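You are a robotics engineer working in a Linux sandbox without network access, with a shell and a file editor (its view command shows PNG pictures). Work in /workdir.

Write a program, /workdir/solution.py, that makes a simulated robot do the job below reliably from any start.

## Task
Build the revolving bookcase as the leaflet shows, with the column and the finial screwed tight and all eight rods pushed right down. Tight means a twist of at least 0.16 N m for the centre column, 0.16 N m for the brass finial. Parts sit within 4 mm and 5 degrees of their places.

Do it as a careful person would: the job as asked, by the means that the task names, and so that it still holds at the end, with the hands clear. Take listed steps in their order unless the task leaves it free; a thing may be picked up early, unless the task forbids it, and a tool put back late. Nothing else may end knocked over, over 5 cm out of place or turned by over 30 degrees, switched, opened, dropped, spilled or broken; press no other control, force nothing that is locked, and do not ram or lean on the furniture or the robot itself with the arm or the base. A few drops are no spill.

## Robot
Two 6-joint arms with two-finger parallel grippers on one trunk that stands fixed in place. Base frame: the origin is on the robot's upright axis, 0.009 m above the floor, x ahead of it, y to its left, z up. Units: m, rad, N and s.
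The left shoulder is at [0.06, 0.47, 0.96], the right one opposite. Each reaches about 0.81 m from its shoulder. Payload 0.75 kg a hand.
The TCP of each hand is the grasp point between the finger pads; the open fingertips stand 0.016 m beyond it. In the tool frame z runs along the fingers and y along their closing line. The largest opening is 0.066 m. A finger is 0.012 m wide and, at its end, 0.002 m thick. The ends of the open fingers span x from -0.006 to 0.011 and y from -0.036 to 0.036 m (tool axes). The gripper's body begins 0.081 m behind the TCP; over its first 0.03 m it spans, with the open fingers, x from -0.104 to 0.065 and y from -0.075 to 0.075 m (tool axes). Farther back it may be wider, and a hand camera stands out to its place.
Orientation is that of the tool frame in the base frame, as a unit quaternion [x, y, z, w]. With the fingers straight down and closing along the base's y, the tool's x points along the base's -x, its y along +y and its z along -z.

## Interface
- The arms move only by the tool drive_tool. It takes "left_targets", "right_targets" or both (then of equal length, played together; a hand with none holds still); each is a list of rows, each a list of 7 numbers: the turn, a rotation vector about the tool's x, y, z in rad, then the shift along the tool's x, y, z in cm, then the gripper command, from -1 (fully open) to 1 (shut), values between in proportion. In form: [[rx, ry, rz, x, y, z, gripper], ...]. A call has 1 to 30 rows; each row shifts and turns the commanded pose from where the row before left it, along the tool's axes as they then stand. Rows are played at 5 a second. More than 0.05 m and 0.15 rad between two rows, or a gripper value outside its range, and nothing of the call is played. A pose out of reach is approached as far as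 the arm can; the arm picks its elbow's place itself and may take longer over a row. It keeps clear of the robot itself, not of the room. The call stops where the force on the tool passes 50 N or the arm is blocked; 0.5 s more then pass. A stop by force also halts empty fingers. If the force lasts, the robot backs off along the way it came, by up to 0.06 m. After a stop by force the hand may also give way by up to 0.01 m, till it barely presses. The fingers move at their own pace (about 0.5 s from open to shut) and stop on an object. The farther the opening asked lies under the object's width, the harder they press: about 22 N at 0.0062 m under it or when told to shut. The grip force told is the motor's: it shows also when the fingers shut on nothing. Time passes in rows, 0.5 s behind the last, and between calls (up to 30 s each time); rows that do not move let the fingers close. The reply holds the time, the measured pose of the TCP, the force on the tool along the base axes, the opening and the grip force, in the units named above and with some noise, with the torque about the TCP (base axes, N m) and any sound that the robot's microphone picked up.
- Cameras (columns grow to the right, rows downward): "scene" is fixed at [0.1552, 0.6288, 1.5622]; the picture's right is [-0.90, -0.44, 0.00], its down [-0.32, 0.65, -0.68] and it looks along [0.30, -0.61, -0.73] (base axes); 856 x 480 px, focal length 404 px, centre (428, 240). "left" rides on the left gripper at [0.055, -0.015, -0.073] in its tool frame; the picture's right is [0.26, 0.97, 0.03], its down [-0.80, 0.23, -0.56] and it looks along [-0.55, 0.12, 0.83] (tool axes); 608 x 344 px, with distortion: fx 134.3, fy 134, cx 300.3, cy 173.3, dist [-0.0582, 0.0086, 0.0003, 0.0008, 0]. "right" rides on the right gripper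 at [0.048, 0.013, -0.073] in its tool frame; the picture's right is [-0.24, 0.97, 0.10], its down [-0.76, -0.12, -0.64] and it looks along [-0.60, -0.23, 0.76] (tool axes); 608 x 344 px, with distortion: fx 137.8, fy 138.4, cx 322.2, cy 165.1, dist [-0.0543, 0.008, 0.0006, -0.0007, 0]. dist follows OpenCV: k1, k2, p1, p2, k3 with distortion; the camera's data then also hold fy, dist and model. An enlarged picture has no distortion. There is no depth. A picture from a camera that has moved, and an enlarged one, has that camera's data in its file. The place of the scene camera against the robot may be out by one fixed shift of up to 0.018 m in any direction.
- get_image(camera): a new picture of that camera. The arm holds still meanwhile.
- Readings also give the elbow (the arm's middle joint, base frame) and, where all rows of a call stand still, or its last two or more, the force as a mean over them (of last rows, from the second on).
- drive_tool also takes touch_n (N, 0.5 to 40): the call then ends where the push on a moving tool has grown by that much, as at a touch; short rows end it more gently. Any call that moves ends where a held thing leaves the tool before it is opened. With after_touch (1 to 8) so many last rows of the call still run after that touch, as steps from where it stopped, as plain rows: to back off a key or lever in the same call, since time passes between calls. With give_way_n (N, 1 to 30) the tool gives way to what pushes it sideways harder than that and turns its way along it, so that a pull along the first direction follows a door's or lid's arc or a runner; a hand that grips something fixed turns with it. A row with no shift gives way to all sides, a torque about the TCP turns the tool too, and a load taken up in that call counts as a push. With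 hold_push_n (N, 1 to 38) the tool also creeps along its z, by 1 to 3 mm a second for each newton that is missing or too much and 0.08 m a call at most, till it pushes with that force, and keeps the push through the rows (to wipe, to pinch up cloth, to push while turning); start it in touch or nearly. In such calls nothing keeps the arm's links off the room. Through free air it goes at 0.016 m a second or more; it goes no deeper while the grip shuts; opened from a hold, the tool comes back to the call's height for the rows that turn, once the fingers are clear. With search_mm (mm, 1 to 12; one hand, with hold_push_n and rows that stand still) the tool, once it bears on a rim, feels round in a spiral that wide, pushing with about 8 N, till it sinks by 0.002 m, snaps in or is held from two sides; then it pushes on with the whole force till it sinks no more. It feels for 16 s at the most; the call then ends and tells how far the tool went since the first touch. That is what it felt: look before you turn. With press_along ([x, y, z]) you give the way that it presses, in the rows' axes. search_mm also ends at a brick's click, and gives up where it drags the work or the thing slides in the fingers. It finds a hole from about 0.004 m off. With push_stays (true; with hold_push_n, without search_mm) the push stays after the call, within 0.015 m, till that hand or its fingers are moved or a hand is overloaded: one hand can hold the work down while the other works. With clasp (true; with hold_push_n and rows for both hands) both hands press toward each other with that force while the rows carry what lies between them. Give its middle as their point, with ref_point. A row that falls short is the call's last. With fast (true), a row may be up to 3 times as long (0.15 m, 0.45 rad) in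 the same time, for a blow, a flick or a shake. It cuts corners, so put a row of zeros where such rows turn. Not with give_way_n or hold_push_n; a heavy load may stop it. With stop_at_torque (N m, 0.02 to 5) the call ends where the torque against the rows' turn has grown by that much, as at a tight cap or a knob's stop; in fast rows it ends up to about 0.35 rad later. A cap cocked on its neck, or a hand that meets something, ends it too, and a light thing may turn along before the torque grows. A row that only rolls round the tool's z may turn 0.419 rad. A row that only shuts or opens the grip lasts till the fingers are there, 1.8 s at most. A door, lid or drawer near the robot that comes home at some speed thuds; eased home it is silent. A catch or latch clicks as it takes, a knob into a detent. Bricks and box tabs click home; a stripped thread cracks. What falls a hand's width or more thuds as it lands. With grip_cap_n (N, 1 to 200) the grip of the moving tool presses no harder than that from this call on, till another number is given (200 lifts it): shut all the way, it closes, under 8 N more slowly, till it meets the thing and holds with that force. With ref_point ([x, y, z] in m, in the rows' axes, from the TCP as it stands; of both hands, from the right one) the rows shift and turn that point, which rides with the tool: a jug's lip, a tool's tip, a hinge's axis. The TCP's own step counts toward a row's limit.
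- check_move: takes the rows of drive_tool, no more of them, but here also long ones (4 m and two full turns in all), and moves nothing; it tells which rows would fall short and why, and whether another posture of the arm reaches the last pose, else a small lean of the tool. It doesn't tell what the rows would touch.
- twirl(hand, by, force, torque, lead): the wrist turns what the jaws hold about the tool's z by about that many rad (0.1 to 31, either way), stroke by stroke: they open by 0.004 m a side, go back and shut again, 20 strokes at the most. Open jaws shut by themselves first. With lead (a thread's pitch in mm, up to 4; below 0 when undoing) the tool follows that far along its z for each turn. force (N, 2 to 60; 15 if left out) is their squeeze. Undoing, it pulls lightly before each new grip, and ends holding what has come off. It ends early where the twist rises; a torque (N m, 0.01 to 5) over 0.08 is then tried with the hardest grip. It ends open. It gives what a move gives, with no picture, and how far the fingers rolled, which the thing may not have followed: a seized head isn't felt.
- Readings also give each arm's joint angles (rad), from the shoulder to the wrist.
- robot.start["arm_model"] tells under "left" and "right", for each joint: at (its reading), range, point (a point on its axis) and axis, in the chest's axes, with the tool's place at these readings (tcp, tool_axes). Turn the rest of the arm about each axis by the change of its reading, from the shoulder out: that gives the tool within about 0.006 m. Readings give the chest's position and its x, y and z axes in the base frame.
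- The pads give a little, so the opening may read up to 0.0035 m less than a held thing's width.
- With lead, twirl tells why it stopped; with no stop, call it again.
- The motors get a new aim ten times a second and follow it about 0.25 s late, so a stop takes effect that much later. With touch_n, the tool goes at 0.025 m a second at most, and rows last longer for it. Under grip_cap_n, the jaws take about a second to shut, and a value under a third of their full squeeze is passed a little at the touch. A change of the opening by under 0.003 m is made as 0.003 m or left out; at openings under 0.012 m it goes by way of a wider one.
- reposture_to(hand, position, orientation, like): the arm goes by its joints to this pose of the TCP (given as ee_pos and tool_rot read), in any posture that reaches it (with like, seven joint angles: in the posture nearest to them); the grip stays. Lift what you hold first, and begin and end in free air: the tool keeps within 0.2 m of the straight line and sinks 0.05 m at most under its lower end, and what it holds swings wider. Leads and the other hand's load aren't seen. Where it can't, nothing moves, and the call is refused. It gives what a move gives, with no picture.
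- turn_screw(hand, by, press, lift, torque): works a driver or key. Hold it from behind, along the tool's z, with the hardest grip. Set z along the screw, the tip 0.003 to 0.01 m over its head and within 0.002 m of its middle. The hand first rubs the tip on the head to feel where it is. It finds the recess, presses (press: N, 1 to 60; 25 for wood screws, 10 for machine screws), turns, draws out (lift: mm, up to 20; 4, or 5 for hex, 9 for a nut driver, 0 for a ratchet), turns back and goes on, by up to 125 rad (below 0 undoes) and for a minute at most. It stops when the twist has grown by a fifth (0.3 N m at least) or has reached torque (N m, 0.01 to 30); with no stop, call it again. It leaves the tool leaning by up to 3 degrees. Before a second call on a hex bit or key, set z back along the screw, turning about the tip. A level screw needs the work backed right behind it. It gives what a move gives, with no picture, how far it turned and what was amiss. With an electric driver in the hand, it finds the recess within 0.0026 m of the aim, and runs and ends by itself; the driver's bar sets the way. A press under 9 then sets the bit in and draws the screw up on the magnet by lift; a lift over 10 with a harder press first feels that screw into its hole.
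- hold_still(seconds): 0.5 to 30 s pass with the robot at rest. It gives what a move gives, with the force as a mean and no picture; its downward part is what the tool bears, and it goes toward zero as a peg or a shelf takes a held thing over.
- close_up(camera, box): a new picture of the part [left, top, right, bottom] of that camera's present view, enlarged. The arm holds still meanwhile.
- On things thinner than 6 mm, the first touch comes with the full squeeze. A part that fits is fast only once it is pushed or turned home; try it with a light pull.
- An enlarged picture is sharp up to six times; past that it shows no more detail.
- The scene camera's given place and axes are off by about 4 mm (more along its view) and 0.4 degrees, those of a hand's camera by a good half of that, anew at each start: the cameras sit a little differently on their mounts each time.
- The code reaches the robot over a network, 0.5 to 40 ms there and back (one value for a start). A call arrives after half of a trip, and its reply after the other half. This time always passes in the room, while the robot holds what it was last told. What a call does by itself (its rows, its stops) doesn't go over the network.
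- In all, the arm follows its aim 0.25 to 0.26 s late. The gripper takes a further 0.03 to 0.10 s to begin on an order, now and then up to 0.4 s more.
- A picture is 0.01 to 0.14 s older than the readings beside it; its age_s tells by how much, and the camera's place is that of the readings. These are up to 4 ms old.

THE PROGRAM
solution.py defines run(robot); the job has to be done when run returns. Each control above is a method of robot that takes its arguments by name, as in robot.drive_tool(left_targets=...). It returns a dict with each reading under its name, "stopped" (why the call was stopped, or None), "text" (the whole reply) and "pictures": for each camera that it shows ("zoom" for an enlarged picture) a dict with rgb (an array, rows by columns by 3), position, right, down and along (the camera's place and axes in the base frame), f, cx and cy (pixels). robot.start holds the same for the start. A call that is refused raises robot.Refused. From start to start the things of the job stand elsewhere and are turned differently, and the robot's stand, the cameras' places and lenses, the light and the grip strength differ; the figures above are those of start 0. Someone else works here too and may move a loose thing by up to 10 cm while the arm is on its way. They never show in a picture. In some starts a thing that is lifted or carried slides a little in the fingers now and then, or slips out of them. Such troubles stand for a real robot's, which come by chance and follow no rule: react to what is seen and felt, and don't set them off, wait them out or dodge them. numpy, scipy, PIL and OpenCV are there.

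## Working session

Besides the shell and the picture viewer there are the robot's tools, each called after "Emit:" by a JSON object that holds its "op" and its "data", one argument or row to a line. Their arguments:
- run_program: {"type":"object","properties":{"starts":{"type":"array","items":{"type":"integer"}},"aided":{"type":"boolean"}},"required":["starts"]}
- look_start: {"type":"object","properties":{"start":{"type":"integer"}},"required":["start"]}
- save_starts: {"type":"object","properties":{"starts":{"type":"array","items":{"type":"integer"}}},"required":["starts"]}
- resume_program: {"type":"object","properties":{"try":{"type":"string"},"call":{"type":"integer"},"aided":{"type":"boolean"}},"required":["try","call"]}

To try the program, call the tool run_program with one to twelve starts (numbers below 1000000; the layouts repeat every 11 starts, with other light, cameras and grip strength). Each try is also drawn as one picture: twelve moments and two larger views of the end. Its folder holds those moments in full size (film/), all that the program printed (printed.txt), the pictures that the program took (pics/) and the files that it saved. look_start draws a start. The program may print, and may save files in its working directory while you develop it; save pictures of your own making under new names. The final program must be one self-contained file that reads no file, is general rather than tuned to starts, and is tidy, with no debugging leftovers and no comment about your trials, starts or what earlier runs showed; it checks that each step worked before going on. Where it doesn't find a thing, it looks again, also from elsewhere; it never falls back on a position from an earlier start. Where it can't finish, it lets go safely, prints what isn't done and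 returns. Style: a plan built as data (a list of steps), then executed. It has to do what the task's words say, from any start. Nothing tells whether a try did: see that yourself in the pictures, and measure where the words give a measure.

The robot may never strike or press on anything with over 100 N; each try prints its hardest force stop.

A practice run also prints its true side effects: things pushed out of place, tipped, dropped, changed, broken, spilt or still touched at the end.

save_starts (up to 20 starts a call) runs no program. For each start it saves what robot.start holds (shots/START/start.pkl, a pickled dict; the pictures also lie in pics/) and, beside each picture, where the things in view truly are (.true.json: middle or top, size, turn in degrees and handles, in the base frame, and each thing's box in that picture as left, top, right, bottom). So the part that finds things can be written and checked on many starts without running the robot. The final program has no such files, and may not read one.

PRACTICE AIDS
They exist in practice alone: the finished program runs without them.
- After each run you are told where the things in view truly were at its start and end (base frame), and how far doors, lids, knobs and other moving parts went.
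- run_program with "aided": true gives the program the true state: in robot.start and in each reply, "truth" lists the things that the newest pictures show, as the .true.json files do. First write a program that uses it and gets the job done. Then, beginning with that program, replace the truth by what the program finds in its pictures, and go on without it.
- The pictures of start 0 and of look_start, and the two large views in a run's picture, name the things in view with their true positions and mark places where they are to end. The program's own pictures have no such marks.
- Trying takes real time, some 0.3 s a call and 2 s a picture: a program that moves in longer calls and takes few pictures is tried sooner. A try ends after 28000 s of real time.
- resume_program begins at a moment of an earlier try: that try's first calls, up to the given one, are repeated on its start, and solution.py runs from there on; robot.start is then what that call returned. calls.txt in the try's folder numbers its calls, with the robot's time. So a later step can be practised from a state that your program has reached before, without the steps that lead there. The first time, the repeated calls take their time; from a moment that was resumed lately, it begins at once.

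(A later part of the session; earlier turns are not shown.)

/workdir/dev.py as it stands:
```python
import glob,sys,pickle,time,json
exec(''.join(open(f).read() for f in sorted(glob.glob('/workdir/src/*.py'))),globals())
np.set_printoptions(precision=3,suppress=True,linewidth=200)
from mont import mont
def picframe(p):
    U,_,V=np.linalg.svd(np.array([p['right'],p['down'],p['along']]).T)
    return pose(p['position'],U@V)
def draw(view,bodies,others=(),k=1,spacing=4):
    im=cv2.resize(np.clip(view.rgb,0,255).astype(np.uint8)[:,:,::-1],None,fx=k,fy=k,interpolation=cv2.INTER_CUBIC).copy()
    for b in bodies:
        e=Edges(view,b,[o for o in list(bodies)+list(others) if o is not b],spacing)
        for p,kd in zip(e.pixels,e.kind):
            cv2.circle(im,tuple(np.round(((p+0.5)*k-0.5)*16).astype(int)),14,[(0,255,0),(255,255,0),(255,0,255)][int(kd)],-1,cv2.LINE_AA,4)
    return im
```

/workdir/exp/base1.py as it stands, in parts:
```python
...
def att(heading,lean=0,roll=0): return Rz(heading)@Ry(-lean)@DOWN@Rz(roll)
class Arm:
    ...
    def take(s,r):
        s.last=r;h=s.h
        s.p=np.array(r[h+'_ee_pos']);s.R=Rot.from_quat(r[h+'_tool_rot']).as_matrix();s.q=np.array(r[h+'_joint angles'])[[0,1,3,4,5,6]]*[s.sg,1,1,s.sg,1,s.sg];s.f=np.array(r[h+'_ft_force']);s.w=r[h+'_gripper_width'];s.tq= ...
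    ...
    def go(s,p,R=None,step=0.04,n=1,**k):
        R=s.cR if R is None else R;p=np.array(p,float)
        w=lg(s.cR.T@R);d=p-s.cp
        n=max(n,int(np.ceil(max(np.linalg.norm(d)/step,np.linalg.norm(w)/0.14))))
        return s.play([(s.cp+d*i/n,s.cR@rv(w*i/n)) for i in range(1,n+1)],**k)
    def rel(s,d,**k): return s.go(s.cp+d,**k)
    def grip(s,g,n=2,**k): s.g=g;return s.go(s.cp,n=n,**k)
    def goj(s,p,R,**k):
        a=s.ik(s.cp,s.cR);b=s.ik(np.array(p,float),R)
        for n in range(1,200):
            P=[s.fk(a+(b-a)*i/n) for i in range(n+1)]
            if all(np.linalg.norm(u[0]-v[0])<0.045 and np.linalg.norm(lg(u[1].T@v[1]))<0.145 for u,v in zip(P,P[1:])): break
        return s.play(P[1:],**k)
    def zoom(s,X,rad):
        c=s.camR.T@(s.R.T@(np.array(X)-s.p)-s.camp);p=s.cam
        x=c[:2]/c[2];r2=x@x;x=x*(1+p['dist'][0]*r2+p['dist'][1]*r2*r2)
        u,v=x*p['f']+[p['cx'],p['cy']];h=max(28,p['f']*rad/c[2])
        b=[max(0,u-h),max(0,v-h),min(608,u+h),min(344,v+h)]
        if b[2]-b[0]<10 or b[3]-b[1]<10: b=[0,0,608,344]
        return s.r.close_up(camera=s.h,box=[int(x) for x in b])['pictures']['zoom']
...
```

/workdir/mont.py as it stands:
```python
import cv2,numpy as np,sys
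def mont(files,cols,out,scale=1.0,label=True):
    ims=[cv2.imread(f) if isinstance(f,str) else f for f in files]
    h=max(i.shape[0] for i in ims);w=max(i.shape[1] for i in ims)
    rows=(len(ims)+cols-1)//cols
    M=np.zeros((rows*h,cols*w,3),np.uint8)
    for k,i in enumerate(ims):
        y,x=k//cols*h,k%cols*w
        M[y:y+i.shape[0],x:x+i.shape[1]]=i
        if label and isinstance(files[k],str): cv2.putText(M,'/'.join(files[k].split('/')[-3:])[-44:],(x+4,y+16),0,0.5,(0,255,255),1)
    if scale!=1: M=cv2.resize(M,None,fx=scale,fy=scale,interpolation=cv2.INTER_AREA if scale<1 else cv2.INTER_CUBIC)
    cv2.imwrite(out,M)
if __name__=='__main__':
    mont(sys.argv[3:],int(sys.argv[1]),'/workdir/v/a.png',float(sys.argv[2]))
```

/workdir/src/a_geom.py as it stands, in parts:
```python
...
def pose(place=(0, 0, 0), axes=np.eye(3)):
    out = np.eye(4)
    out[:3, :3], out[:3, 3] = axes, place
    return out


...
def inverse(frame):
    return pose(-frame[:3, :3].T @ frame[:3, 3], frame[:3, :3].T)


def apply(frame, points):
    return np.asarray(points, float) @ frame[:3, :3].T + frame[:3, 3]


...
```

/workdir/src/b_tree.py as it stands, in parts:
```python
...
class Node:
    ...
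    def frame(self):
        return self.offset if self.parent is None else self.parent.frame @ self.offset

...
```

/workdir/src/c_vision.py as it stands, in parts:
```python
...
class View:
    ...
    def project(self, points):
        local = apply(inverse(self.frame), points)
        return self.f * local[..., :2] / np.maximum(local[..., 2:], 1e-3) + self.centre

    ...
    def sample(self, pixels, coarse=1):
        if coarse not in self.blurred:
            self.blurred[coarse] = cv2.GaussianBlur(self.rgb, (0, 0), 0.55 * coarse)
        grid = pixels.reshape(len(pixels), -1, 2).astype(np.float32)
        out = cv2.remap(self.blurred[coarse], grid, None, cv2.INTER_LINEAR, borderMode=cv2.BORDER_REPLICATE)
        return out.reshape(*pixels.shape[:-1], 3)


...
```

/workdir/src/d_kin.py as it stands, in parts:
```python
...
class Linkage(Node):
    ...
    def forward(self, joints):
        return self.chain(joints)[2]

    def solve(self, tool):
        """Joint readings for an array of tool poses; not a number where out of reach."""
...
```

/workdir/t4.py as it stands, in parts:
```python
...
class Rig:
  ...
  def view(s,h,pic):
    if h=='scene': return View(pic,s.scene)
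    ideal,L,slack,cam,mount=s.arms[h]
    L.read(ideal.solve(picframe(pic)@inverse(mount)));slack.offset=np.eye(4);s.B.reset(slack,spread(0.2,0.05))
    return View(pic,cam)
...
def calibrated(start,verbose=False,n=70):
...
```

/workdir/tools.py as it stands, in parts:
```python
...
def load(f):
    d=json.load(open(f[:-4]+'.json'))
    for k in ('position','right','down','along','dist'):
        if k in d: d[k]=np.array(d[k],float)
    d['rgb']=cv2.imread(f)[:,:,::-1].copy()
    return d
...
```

View /workdir/v/a.png

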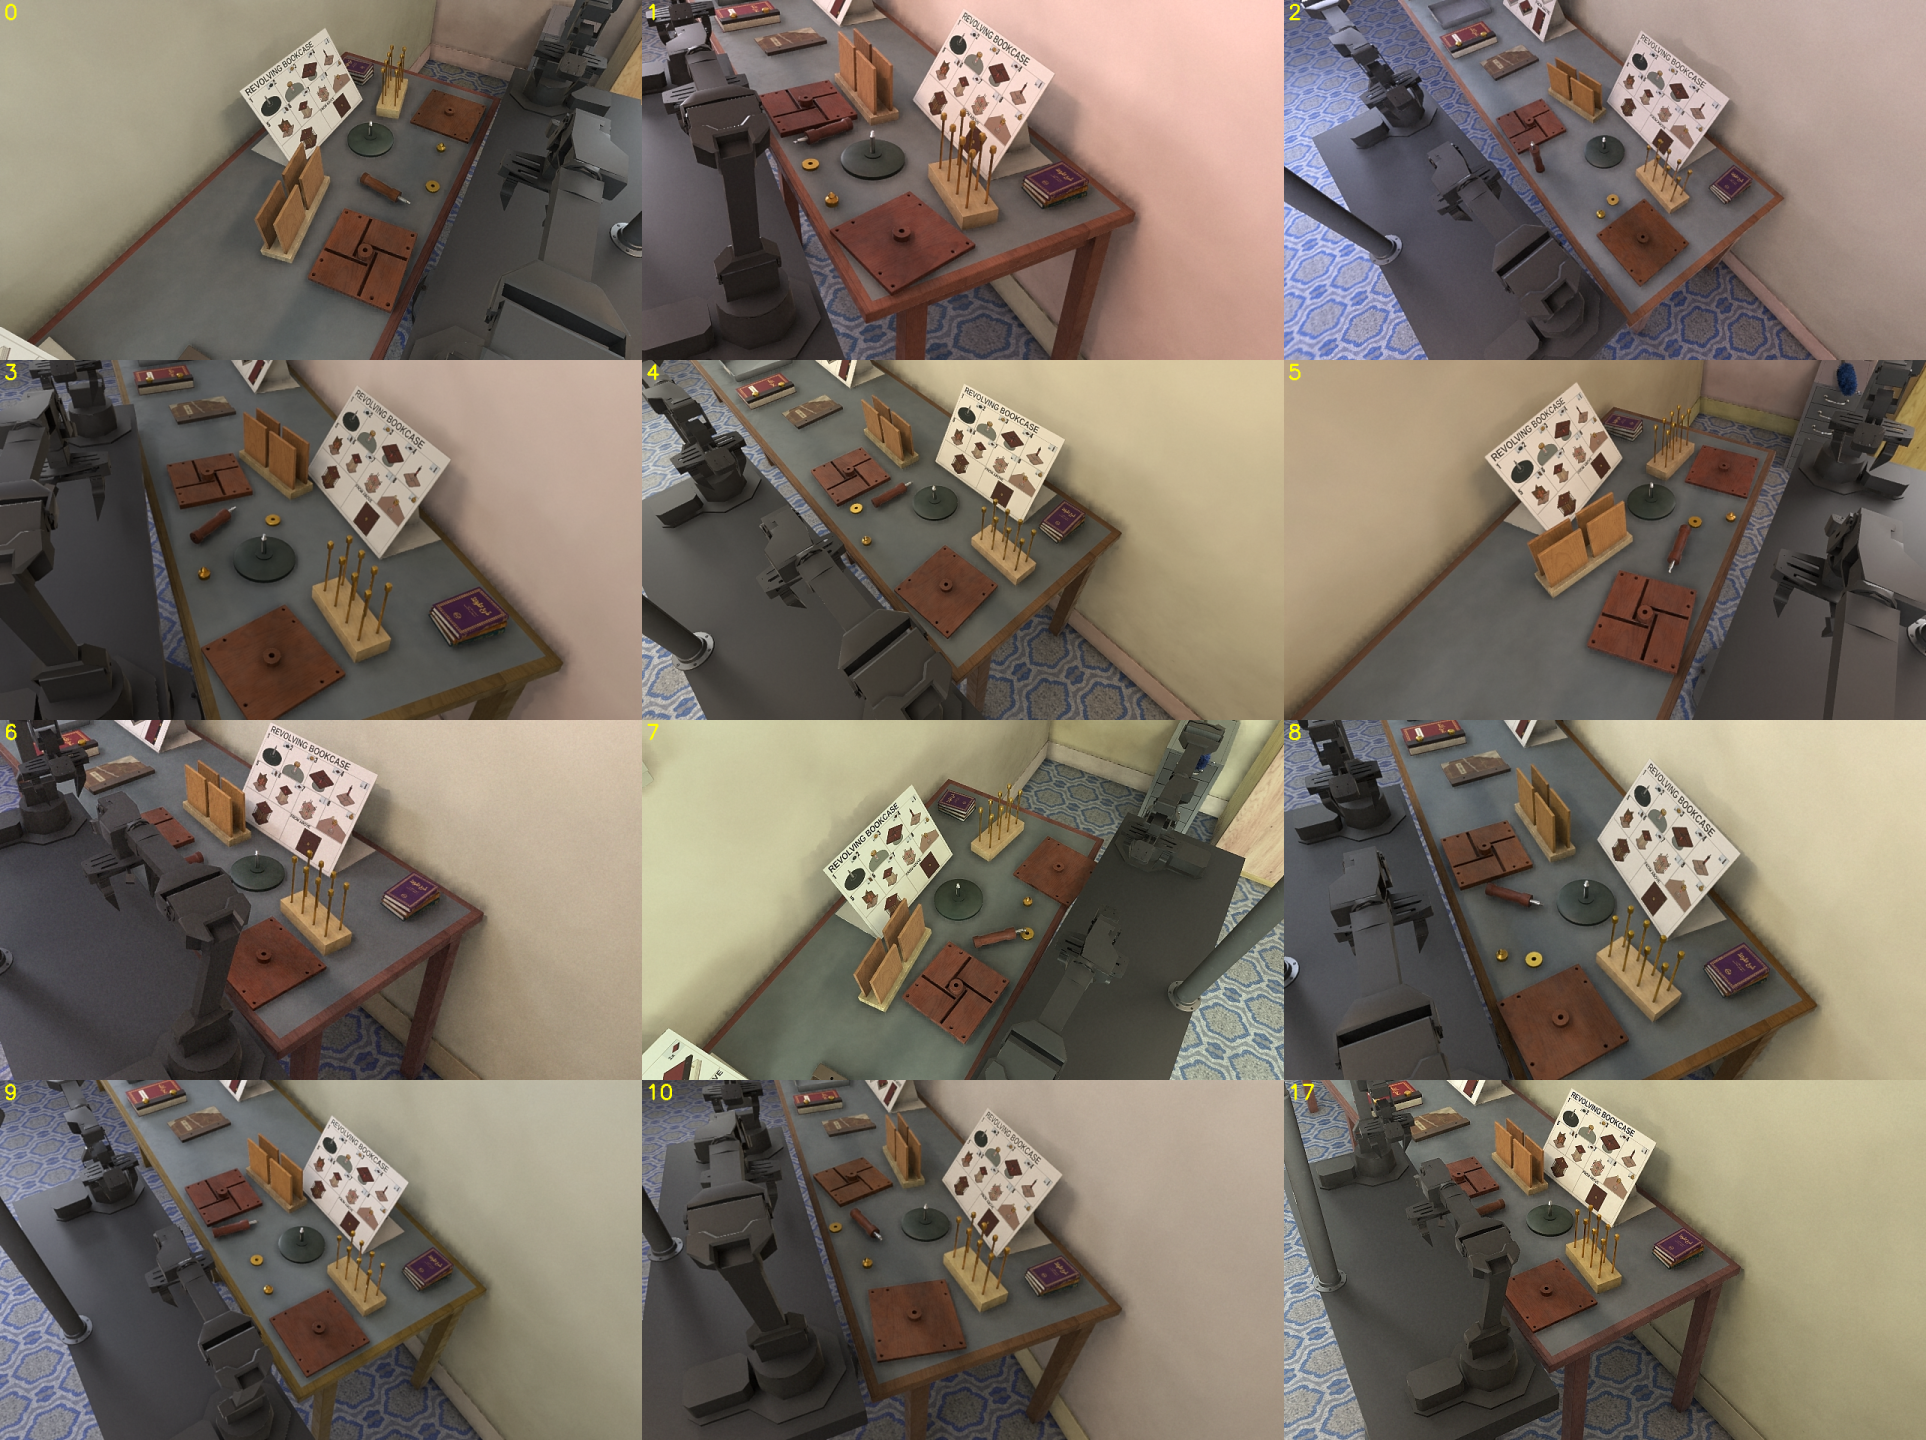

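```bash
cd /workdir && cat > t6.py <<'E'
from dev import *
ims=[]
for s in (2,10,6):
    st,out,tr=pickle.load(open(f'runs/010_start{s}/out.pkl','rb'))
    for k in (4,6,10):
        im=out[k]['pic']['rgb'][:,:,::-1].copy();cv2.putText(im,str(s),(5,25),0,0.9,(0,255,255),2);ims.append(im)
mont(ims,3,'v/a.png',1)
E
python3 t6.py
```

```text
(no output)
```

View /workdir/v/a.png

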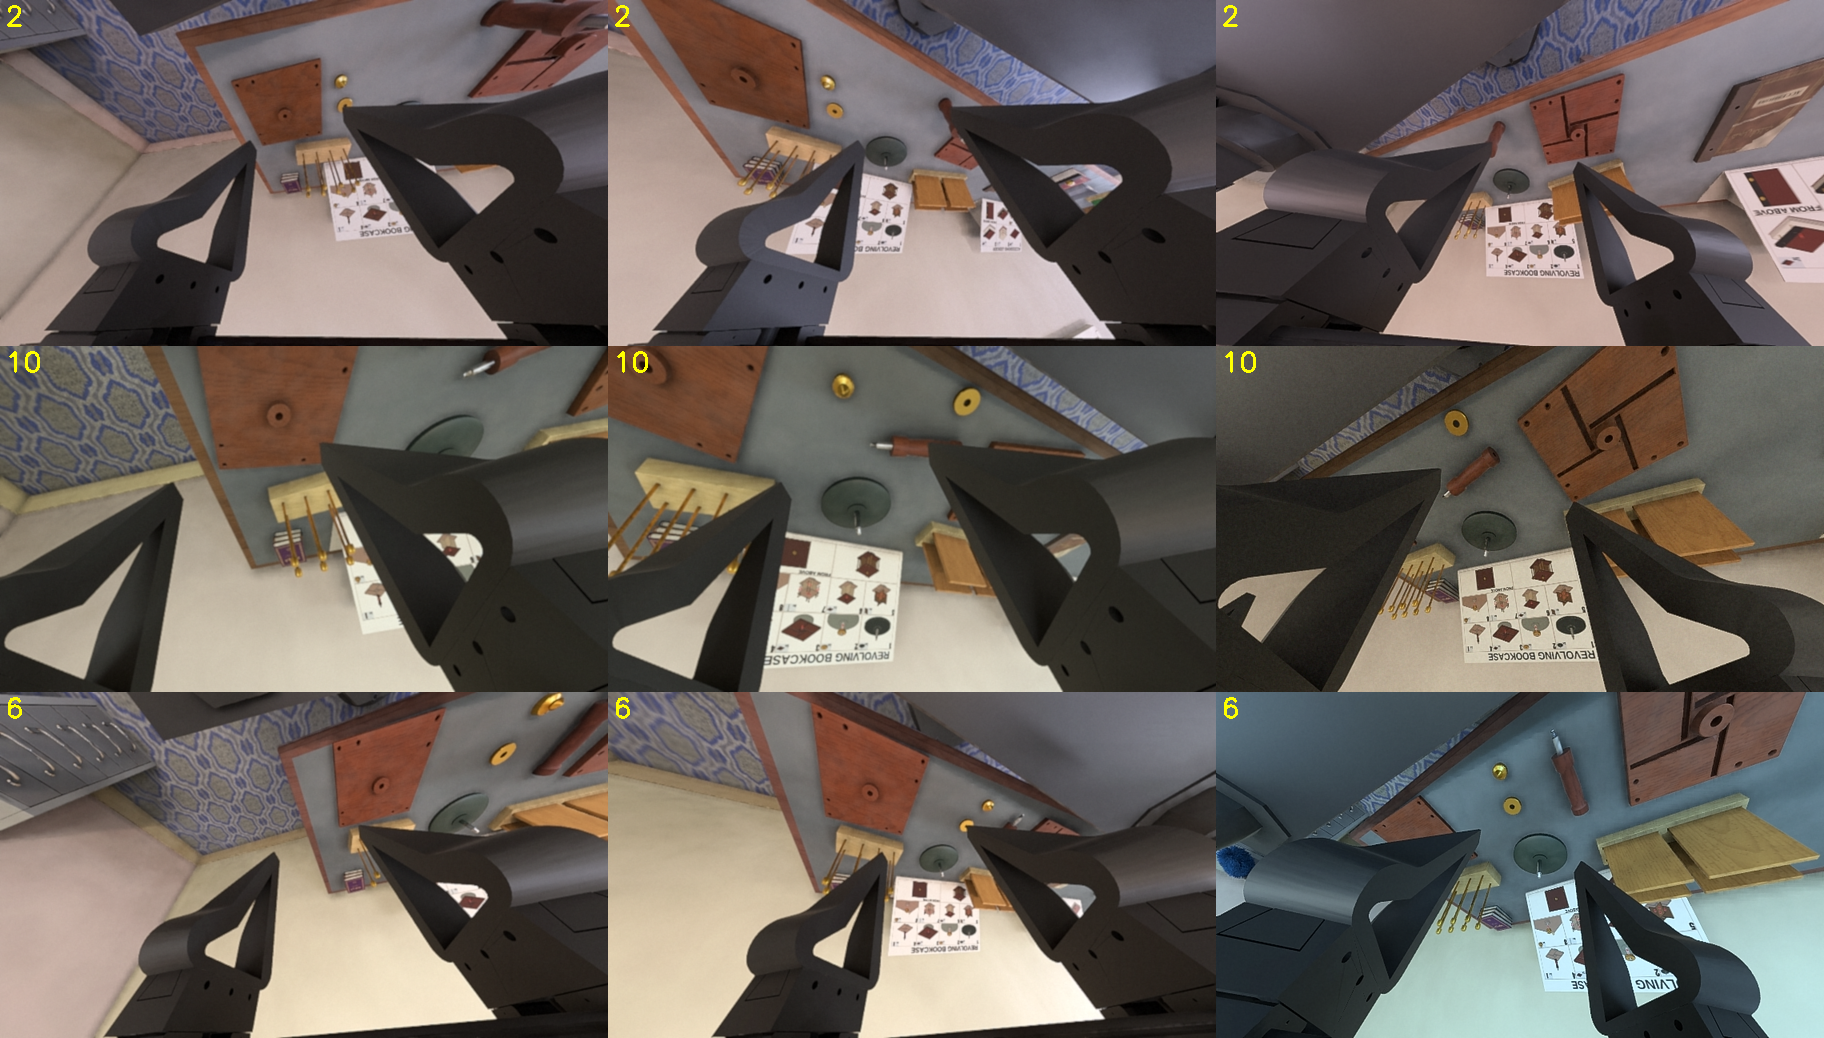

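```bash
cd /workdir && cat exp/base1.py > solution.py && cat >> solution.py <<'E'
def run(robot):
    A={h:Arm(robot,h) for h in ('left','right')};L=A['left'];R=A['right']
    out=[]
    L.goj([0.3,0.2,1.0],att(-1.57),quiet=True)
    R.goj([0.3,-0.15,1.06],att(1.57,1.3),quiet=True)
    for roll,g in ((0,-1),(0,1),(1.57,-1),(-1.57,1)):
        L.g=g;L.goj(L.cp,att(-1.57,0,roll),quiet=True);L.grip(g,5,quiet=True);R.take(L.last)
        out.append(dict(h='right',pic=R.zoom(L.p+[0,0,0.07],0.13),p=L.p,R=L.R,w=L.w))
    L.goj(L.S+[0,-0.26,0.1],att(-1.57),quiet=True)
    F=np.array([0.536,-0.03,0.785]);hd=np.arctan2(0.44,0.476)
    R.goj(F+[-0.05,-0.05,0.2],att(hd,0.75));R.go(F+[-0.03,-0.03,0.08]);R.go(F+[0,0,0.005],step=0.015);R.grip(1,5)
    R.rel([-0.075,-0.075,0],step=0.005);R.grip(-1,4);R.rel([-0.03,-0.03,0.15])
    pickle.dump(out,open('out.pkl','wb'))
E
```

```text
(no output)
```

Emit:
{"op": "run_program", "data": {
  "starts": [8]
}}

```text
start 8: the program ran to its end; ended at 39 s after 22 calls; force stops 0; side effects: none; picture: runs/011_start8/film.png
truly, at the start (base frame, m): bookcase foot middle [0.536, -0.03, 0.784], turned -30.0 degrees; bearing ring middle [0.336, -0.144, 0.745], turned -148.0 degrees; grooved shelf middle [0.346, 0.267, 0.76], turned -90.0 degrees; partition middle [0.523, 0.365, 0.826], turned -88.0 degrees; partition middle [0.571, 0.366, 0.826], turned -88.0 degrees; partition middle [0.527, 0.225, 0.826], turned -88.0 degrees; partition middle [0.575, 0.226, 0.826], turned -88.0 degrees; top board middle [0.328, -0.32, 0.754], turned -86.0 degrees; gallery rod middle [0.498, -0.233, 0.84], turned -77.0 degrees; gallery rod middle [0.543, -0.223, 0.84], turned -77.0 degrees; gallery rod middle [0.509, -0.282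, 0.84], turned -77.0 degrees; gallery rod middle [0.554, -0.272, 0.84], turned -77.0 degrees; gallery rod middle [0.52, -0.331, 0.84], turned -77.0 degrees; gallery rod middle [0.565, -0.321, 0.84], turned -77.0 degrees; gallery rod middle [0.531, -0.379, 0.84], turned -77.0 degrees; gallery rod middle [0.576, -0.369, 0.84], turned -77.0 degrees
truly, at the end (base frame, m): bookcase foot middle [0.534, -0.032, 0.784], turned -30.0 degrees; bearing ring middle [0.336, -0.144, 0.745], turned -148.0 degrees; grooved shelf middle [0.346, 0.267, 0.76], turned -90.0 degrees; partition middle [0.523, 0.365, 0.826], turned -88.0 degrees; partition middle [0.571, 0.366, 0.826], turned -88.0 degrees; partition middle [0.527, 0.225, 0.826], turned -88.0 degrees; partition middle [0.575, 0.226, 0.826], turned -88.0 degrees; top board middle [0.328, -0.32, 0.754], turned -86.0 degrees; gallery rod middle [0.498, -0.233, 0.84], turned -77.0 degrees; gallery rod middle [0.543, -0.223, 0.84], turned -77.0 degrees; gallery rod middle [0.509, -0.282, 0.84], turned -77.0 degrees; gallery rod middle [0.554, -0.272, 0.84], turned -77.0 degrees; gallery rod middle [0.52, -0.331, 0.84], turned -77.0 degrees; gallery rod middle [0.565, -0.321, 0.84], turned -77.0 degrees; gallery rod middle [0.531, -0.379, 0.84], turned -77.0 degrees; gallery rod middle [0.576, -0.369, 0.84], turned -77.0 degrees
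right t 28.9 p [ 0.4838 -0.0849  0.9777] err [-2.2 -4.9 -7.3] [-1.7  0.7  0.1] f [-3.2 -2.8  0. ] tq [-0.06  0.06  0.01] w 0.0661 0.0  
right t 30.2 p [ 0.5045 -0.0673  0.856 ] err [-1.5 -7.3 -9. ] [-1.5  0.1 -0.2] f [-0.7 -1.2  0.5] tq [-0.04  0.05 -0.03] w 0.0661 0.1  
right t 32.0 p [ 0.5369 -0.0381  0.7858] err [ 0.9 -8.1 -4.2] [-1.4 -0.1 -0.1] f [-8.  -7.4  7.2] tq [0.03 0.38 0.29] w 0.0661 0.2  
right t 33.7 p [ 0.5309 -0.0284  0.7863] err [-5.1  1.6 -3.7] [-1.6 -1.   1.6] f [-8.4 -3.7  7. ] tq [-0.13 -0.17  0.17] w 0.0278 26.0  
right t 36.0 p [ 0.5123 -0.0505  0.7817] err [51.3 54.5 -8.3] [-0.9 -0.3  0.4] f [ 0.1 -1.1  3. ] tq [-0.01 -0.04  0.01] w 0.0 20.5 stopped in row 7 (right hand): the held thing left the tool; the commanded pose is now the measured one ['stopped in row 7 (right hand): the held thing left the tool; the commanded pose is now the measured one']
right t 37.7 p [ 0.5134 -0.0519  0.7821] err [52.4 53.1 -7.9] [-0.8 -0.1  0.4] f [-0.8 -1.   0.3] tq [-0.01 -0.02  0.02] w 0.0661 0.1  
right t 39.0 p [ 0.4816 -0.0791  0.921 ] err [ 50.6  55.9 -19. ] [-1.3  0.1  1. ] f [ 2.6  2.  -0.6] tq [ 0.05 -0.05  0.02] w 0.0661 0.0
```

```bash
cd /workdir; cat > t6.py <<'E'
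from t4 import *
r=calibrated(8,n=25)
out=pickle.load(open('runs/011_start8/out.pkl','rb'))
ims=[]
for o in out:
    v=r.view('right',o['pic']);ideal,L,*_=r.arms['left'];T=L.forward(ideal.solve(pose(o['p'],o['R'])))
    # rectify onto the tool plane facing the camera
    e=apply(inverse(T),v.frame[:3,3]);ax=1 if abs(e[0])>abs(e[1]) else 0
    u,z=np.meshgrid(np.arange(-120,120,1/3.5),np.arange(-190,30,1/3.5));P=np.zeros(u.shape+(3,));P[...,ax]=u;P[...,2]=z
    im=np.clip(v.sample(v.project(apply(T,P*MM))),0,255);im=(255*(im/255)**0.55).astype(np.uint8)[:,:,::-1].copy()
    for a in range(-120,120,20):
        cv2.putText(im,str(a),(int((a+120)*3.5)-8,12),0,0.4,(0,0,255),1)
        for b in range(-180,30,20):
            cv2.circle(im,(int((a+120)*3.5),int((b+190)*3.5)),1,(0,255,255),-1)
            if a==-120: cv2.putText(im,str(b),(2,int((b+190)*3.5)),0,0.4,(0,0,255),1)
    cv2.putText(im,'xy'[ax]+' eye %s'%np.round(e*1000),(50,40),0,0.6,(0,0,255),1);ims.append(im)
mont(ims,2,'v/a.png',1)
E
python3 t6.py
```

```text
(no output)
```

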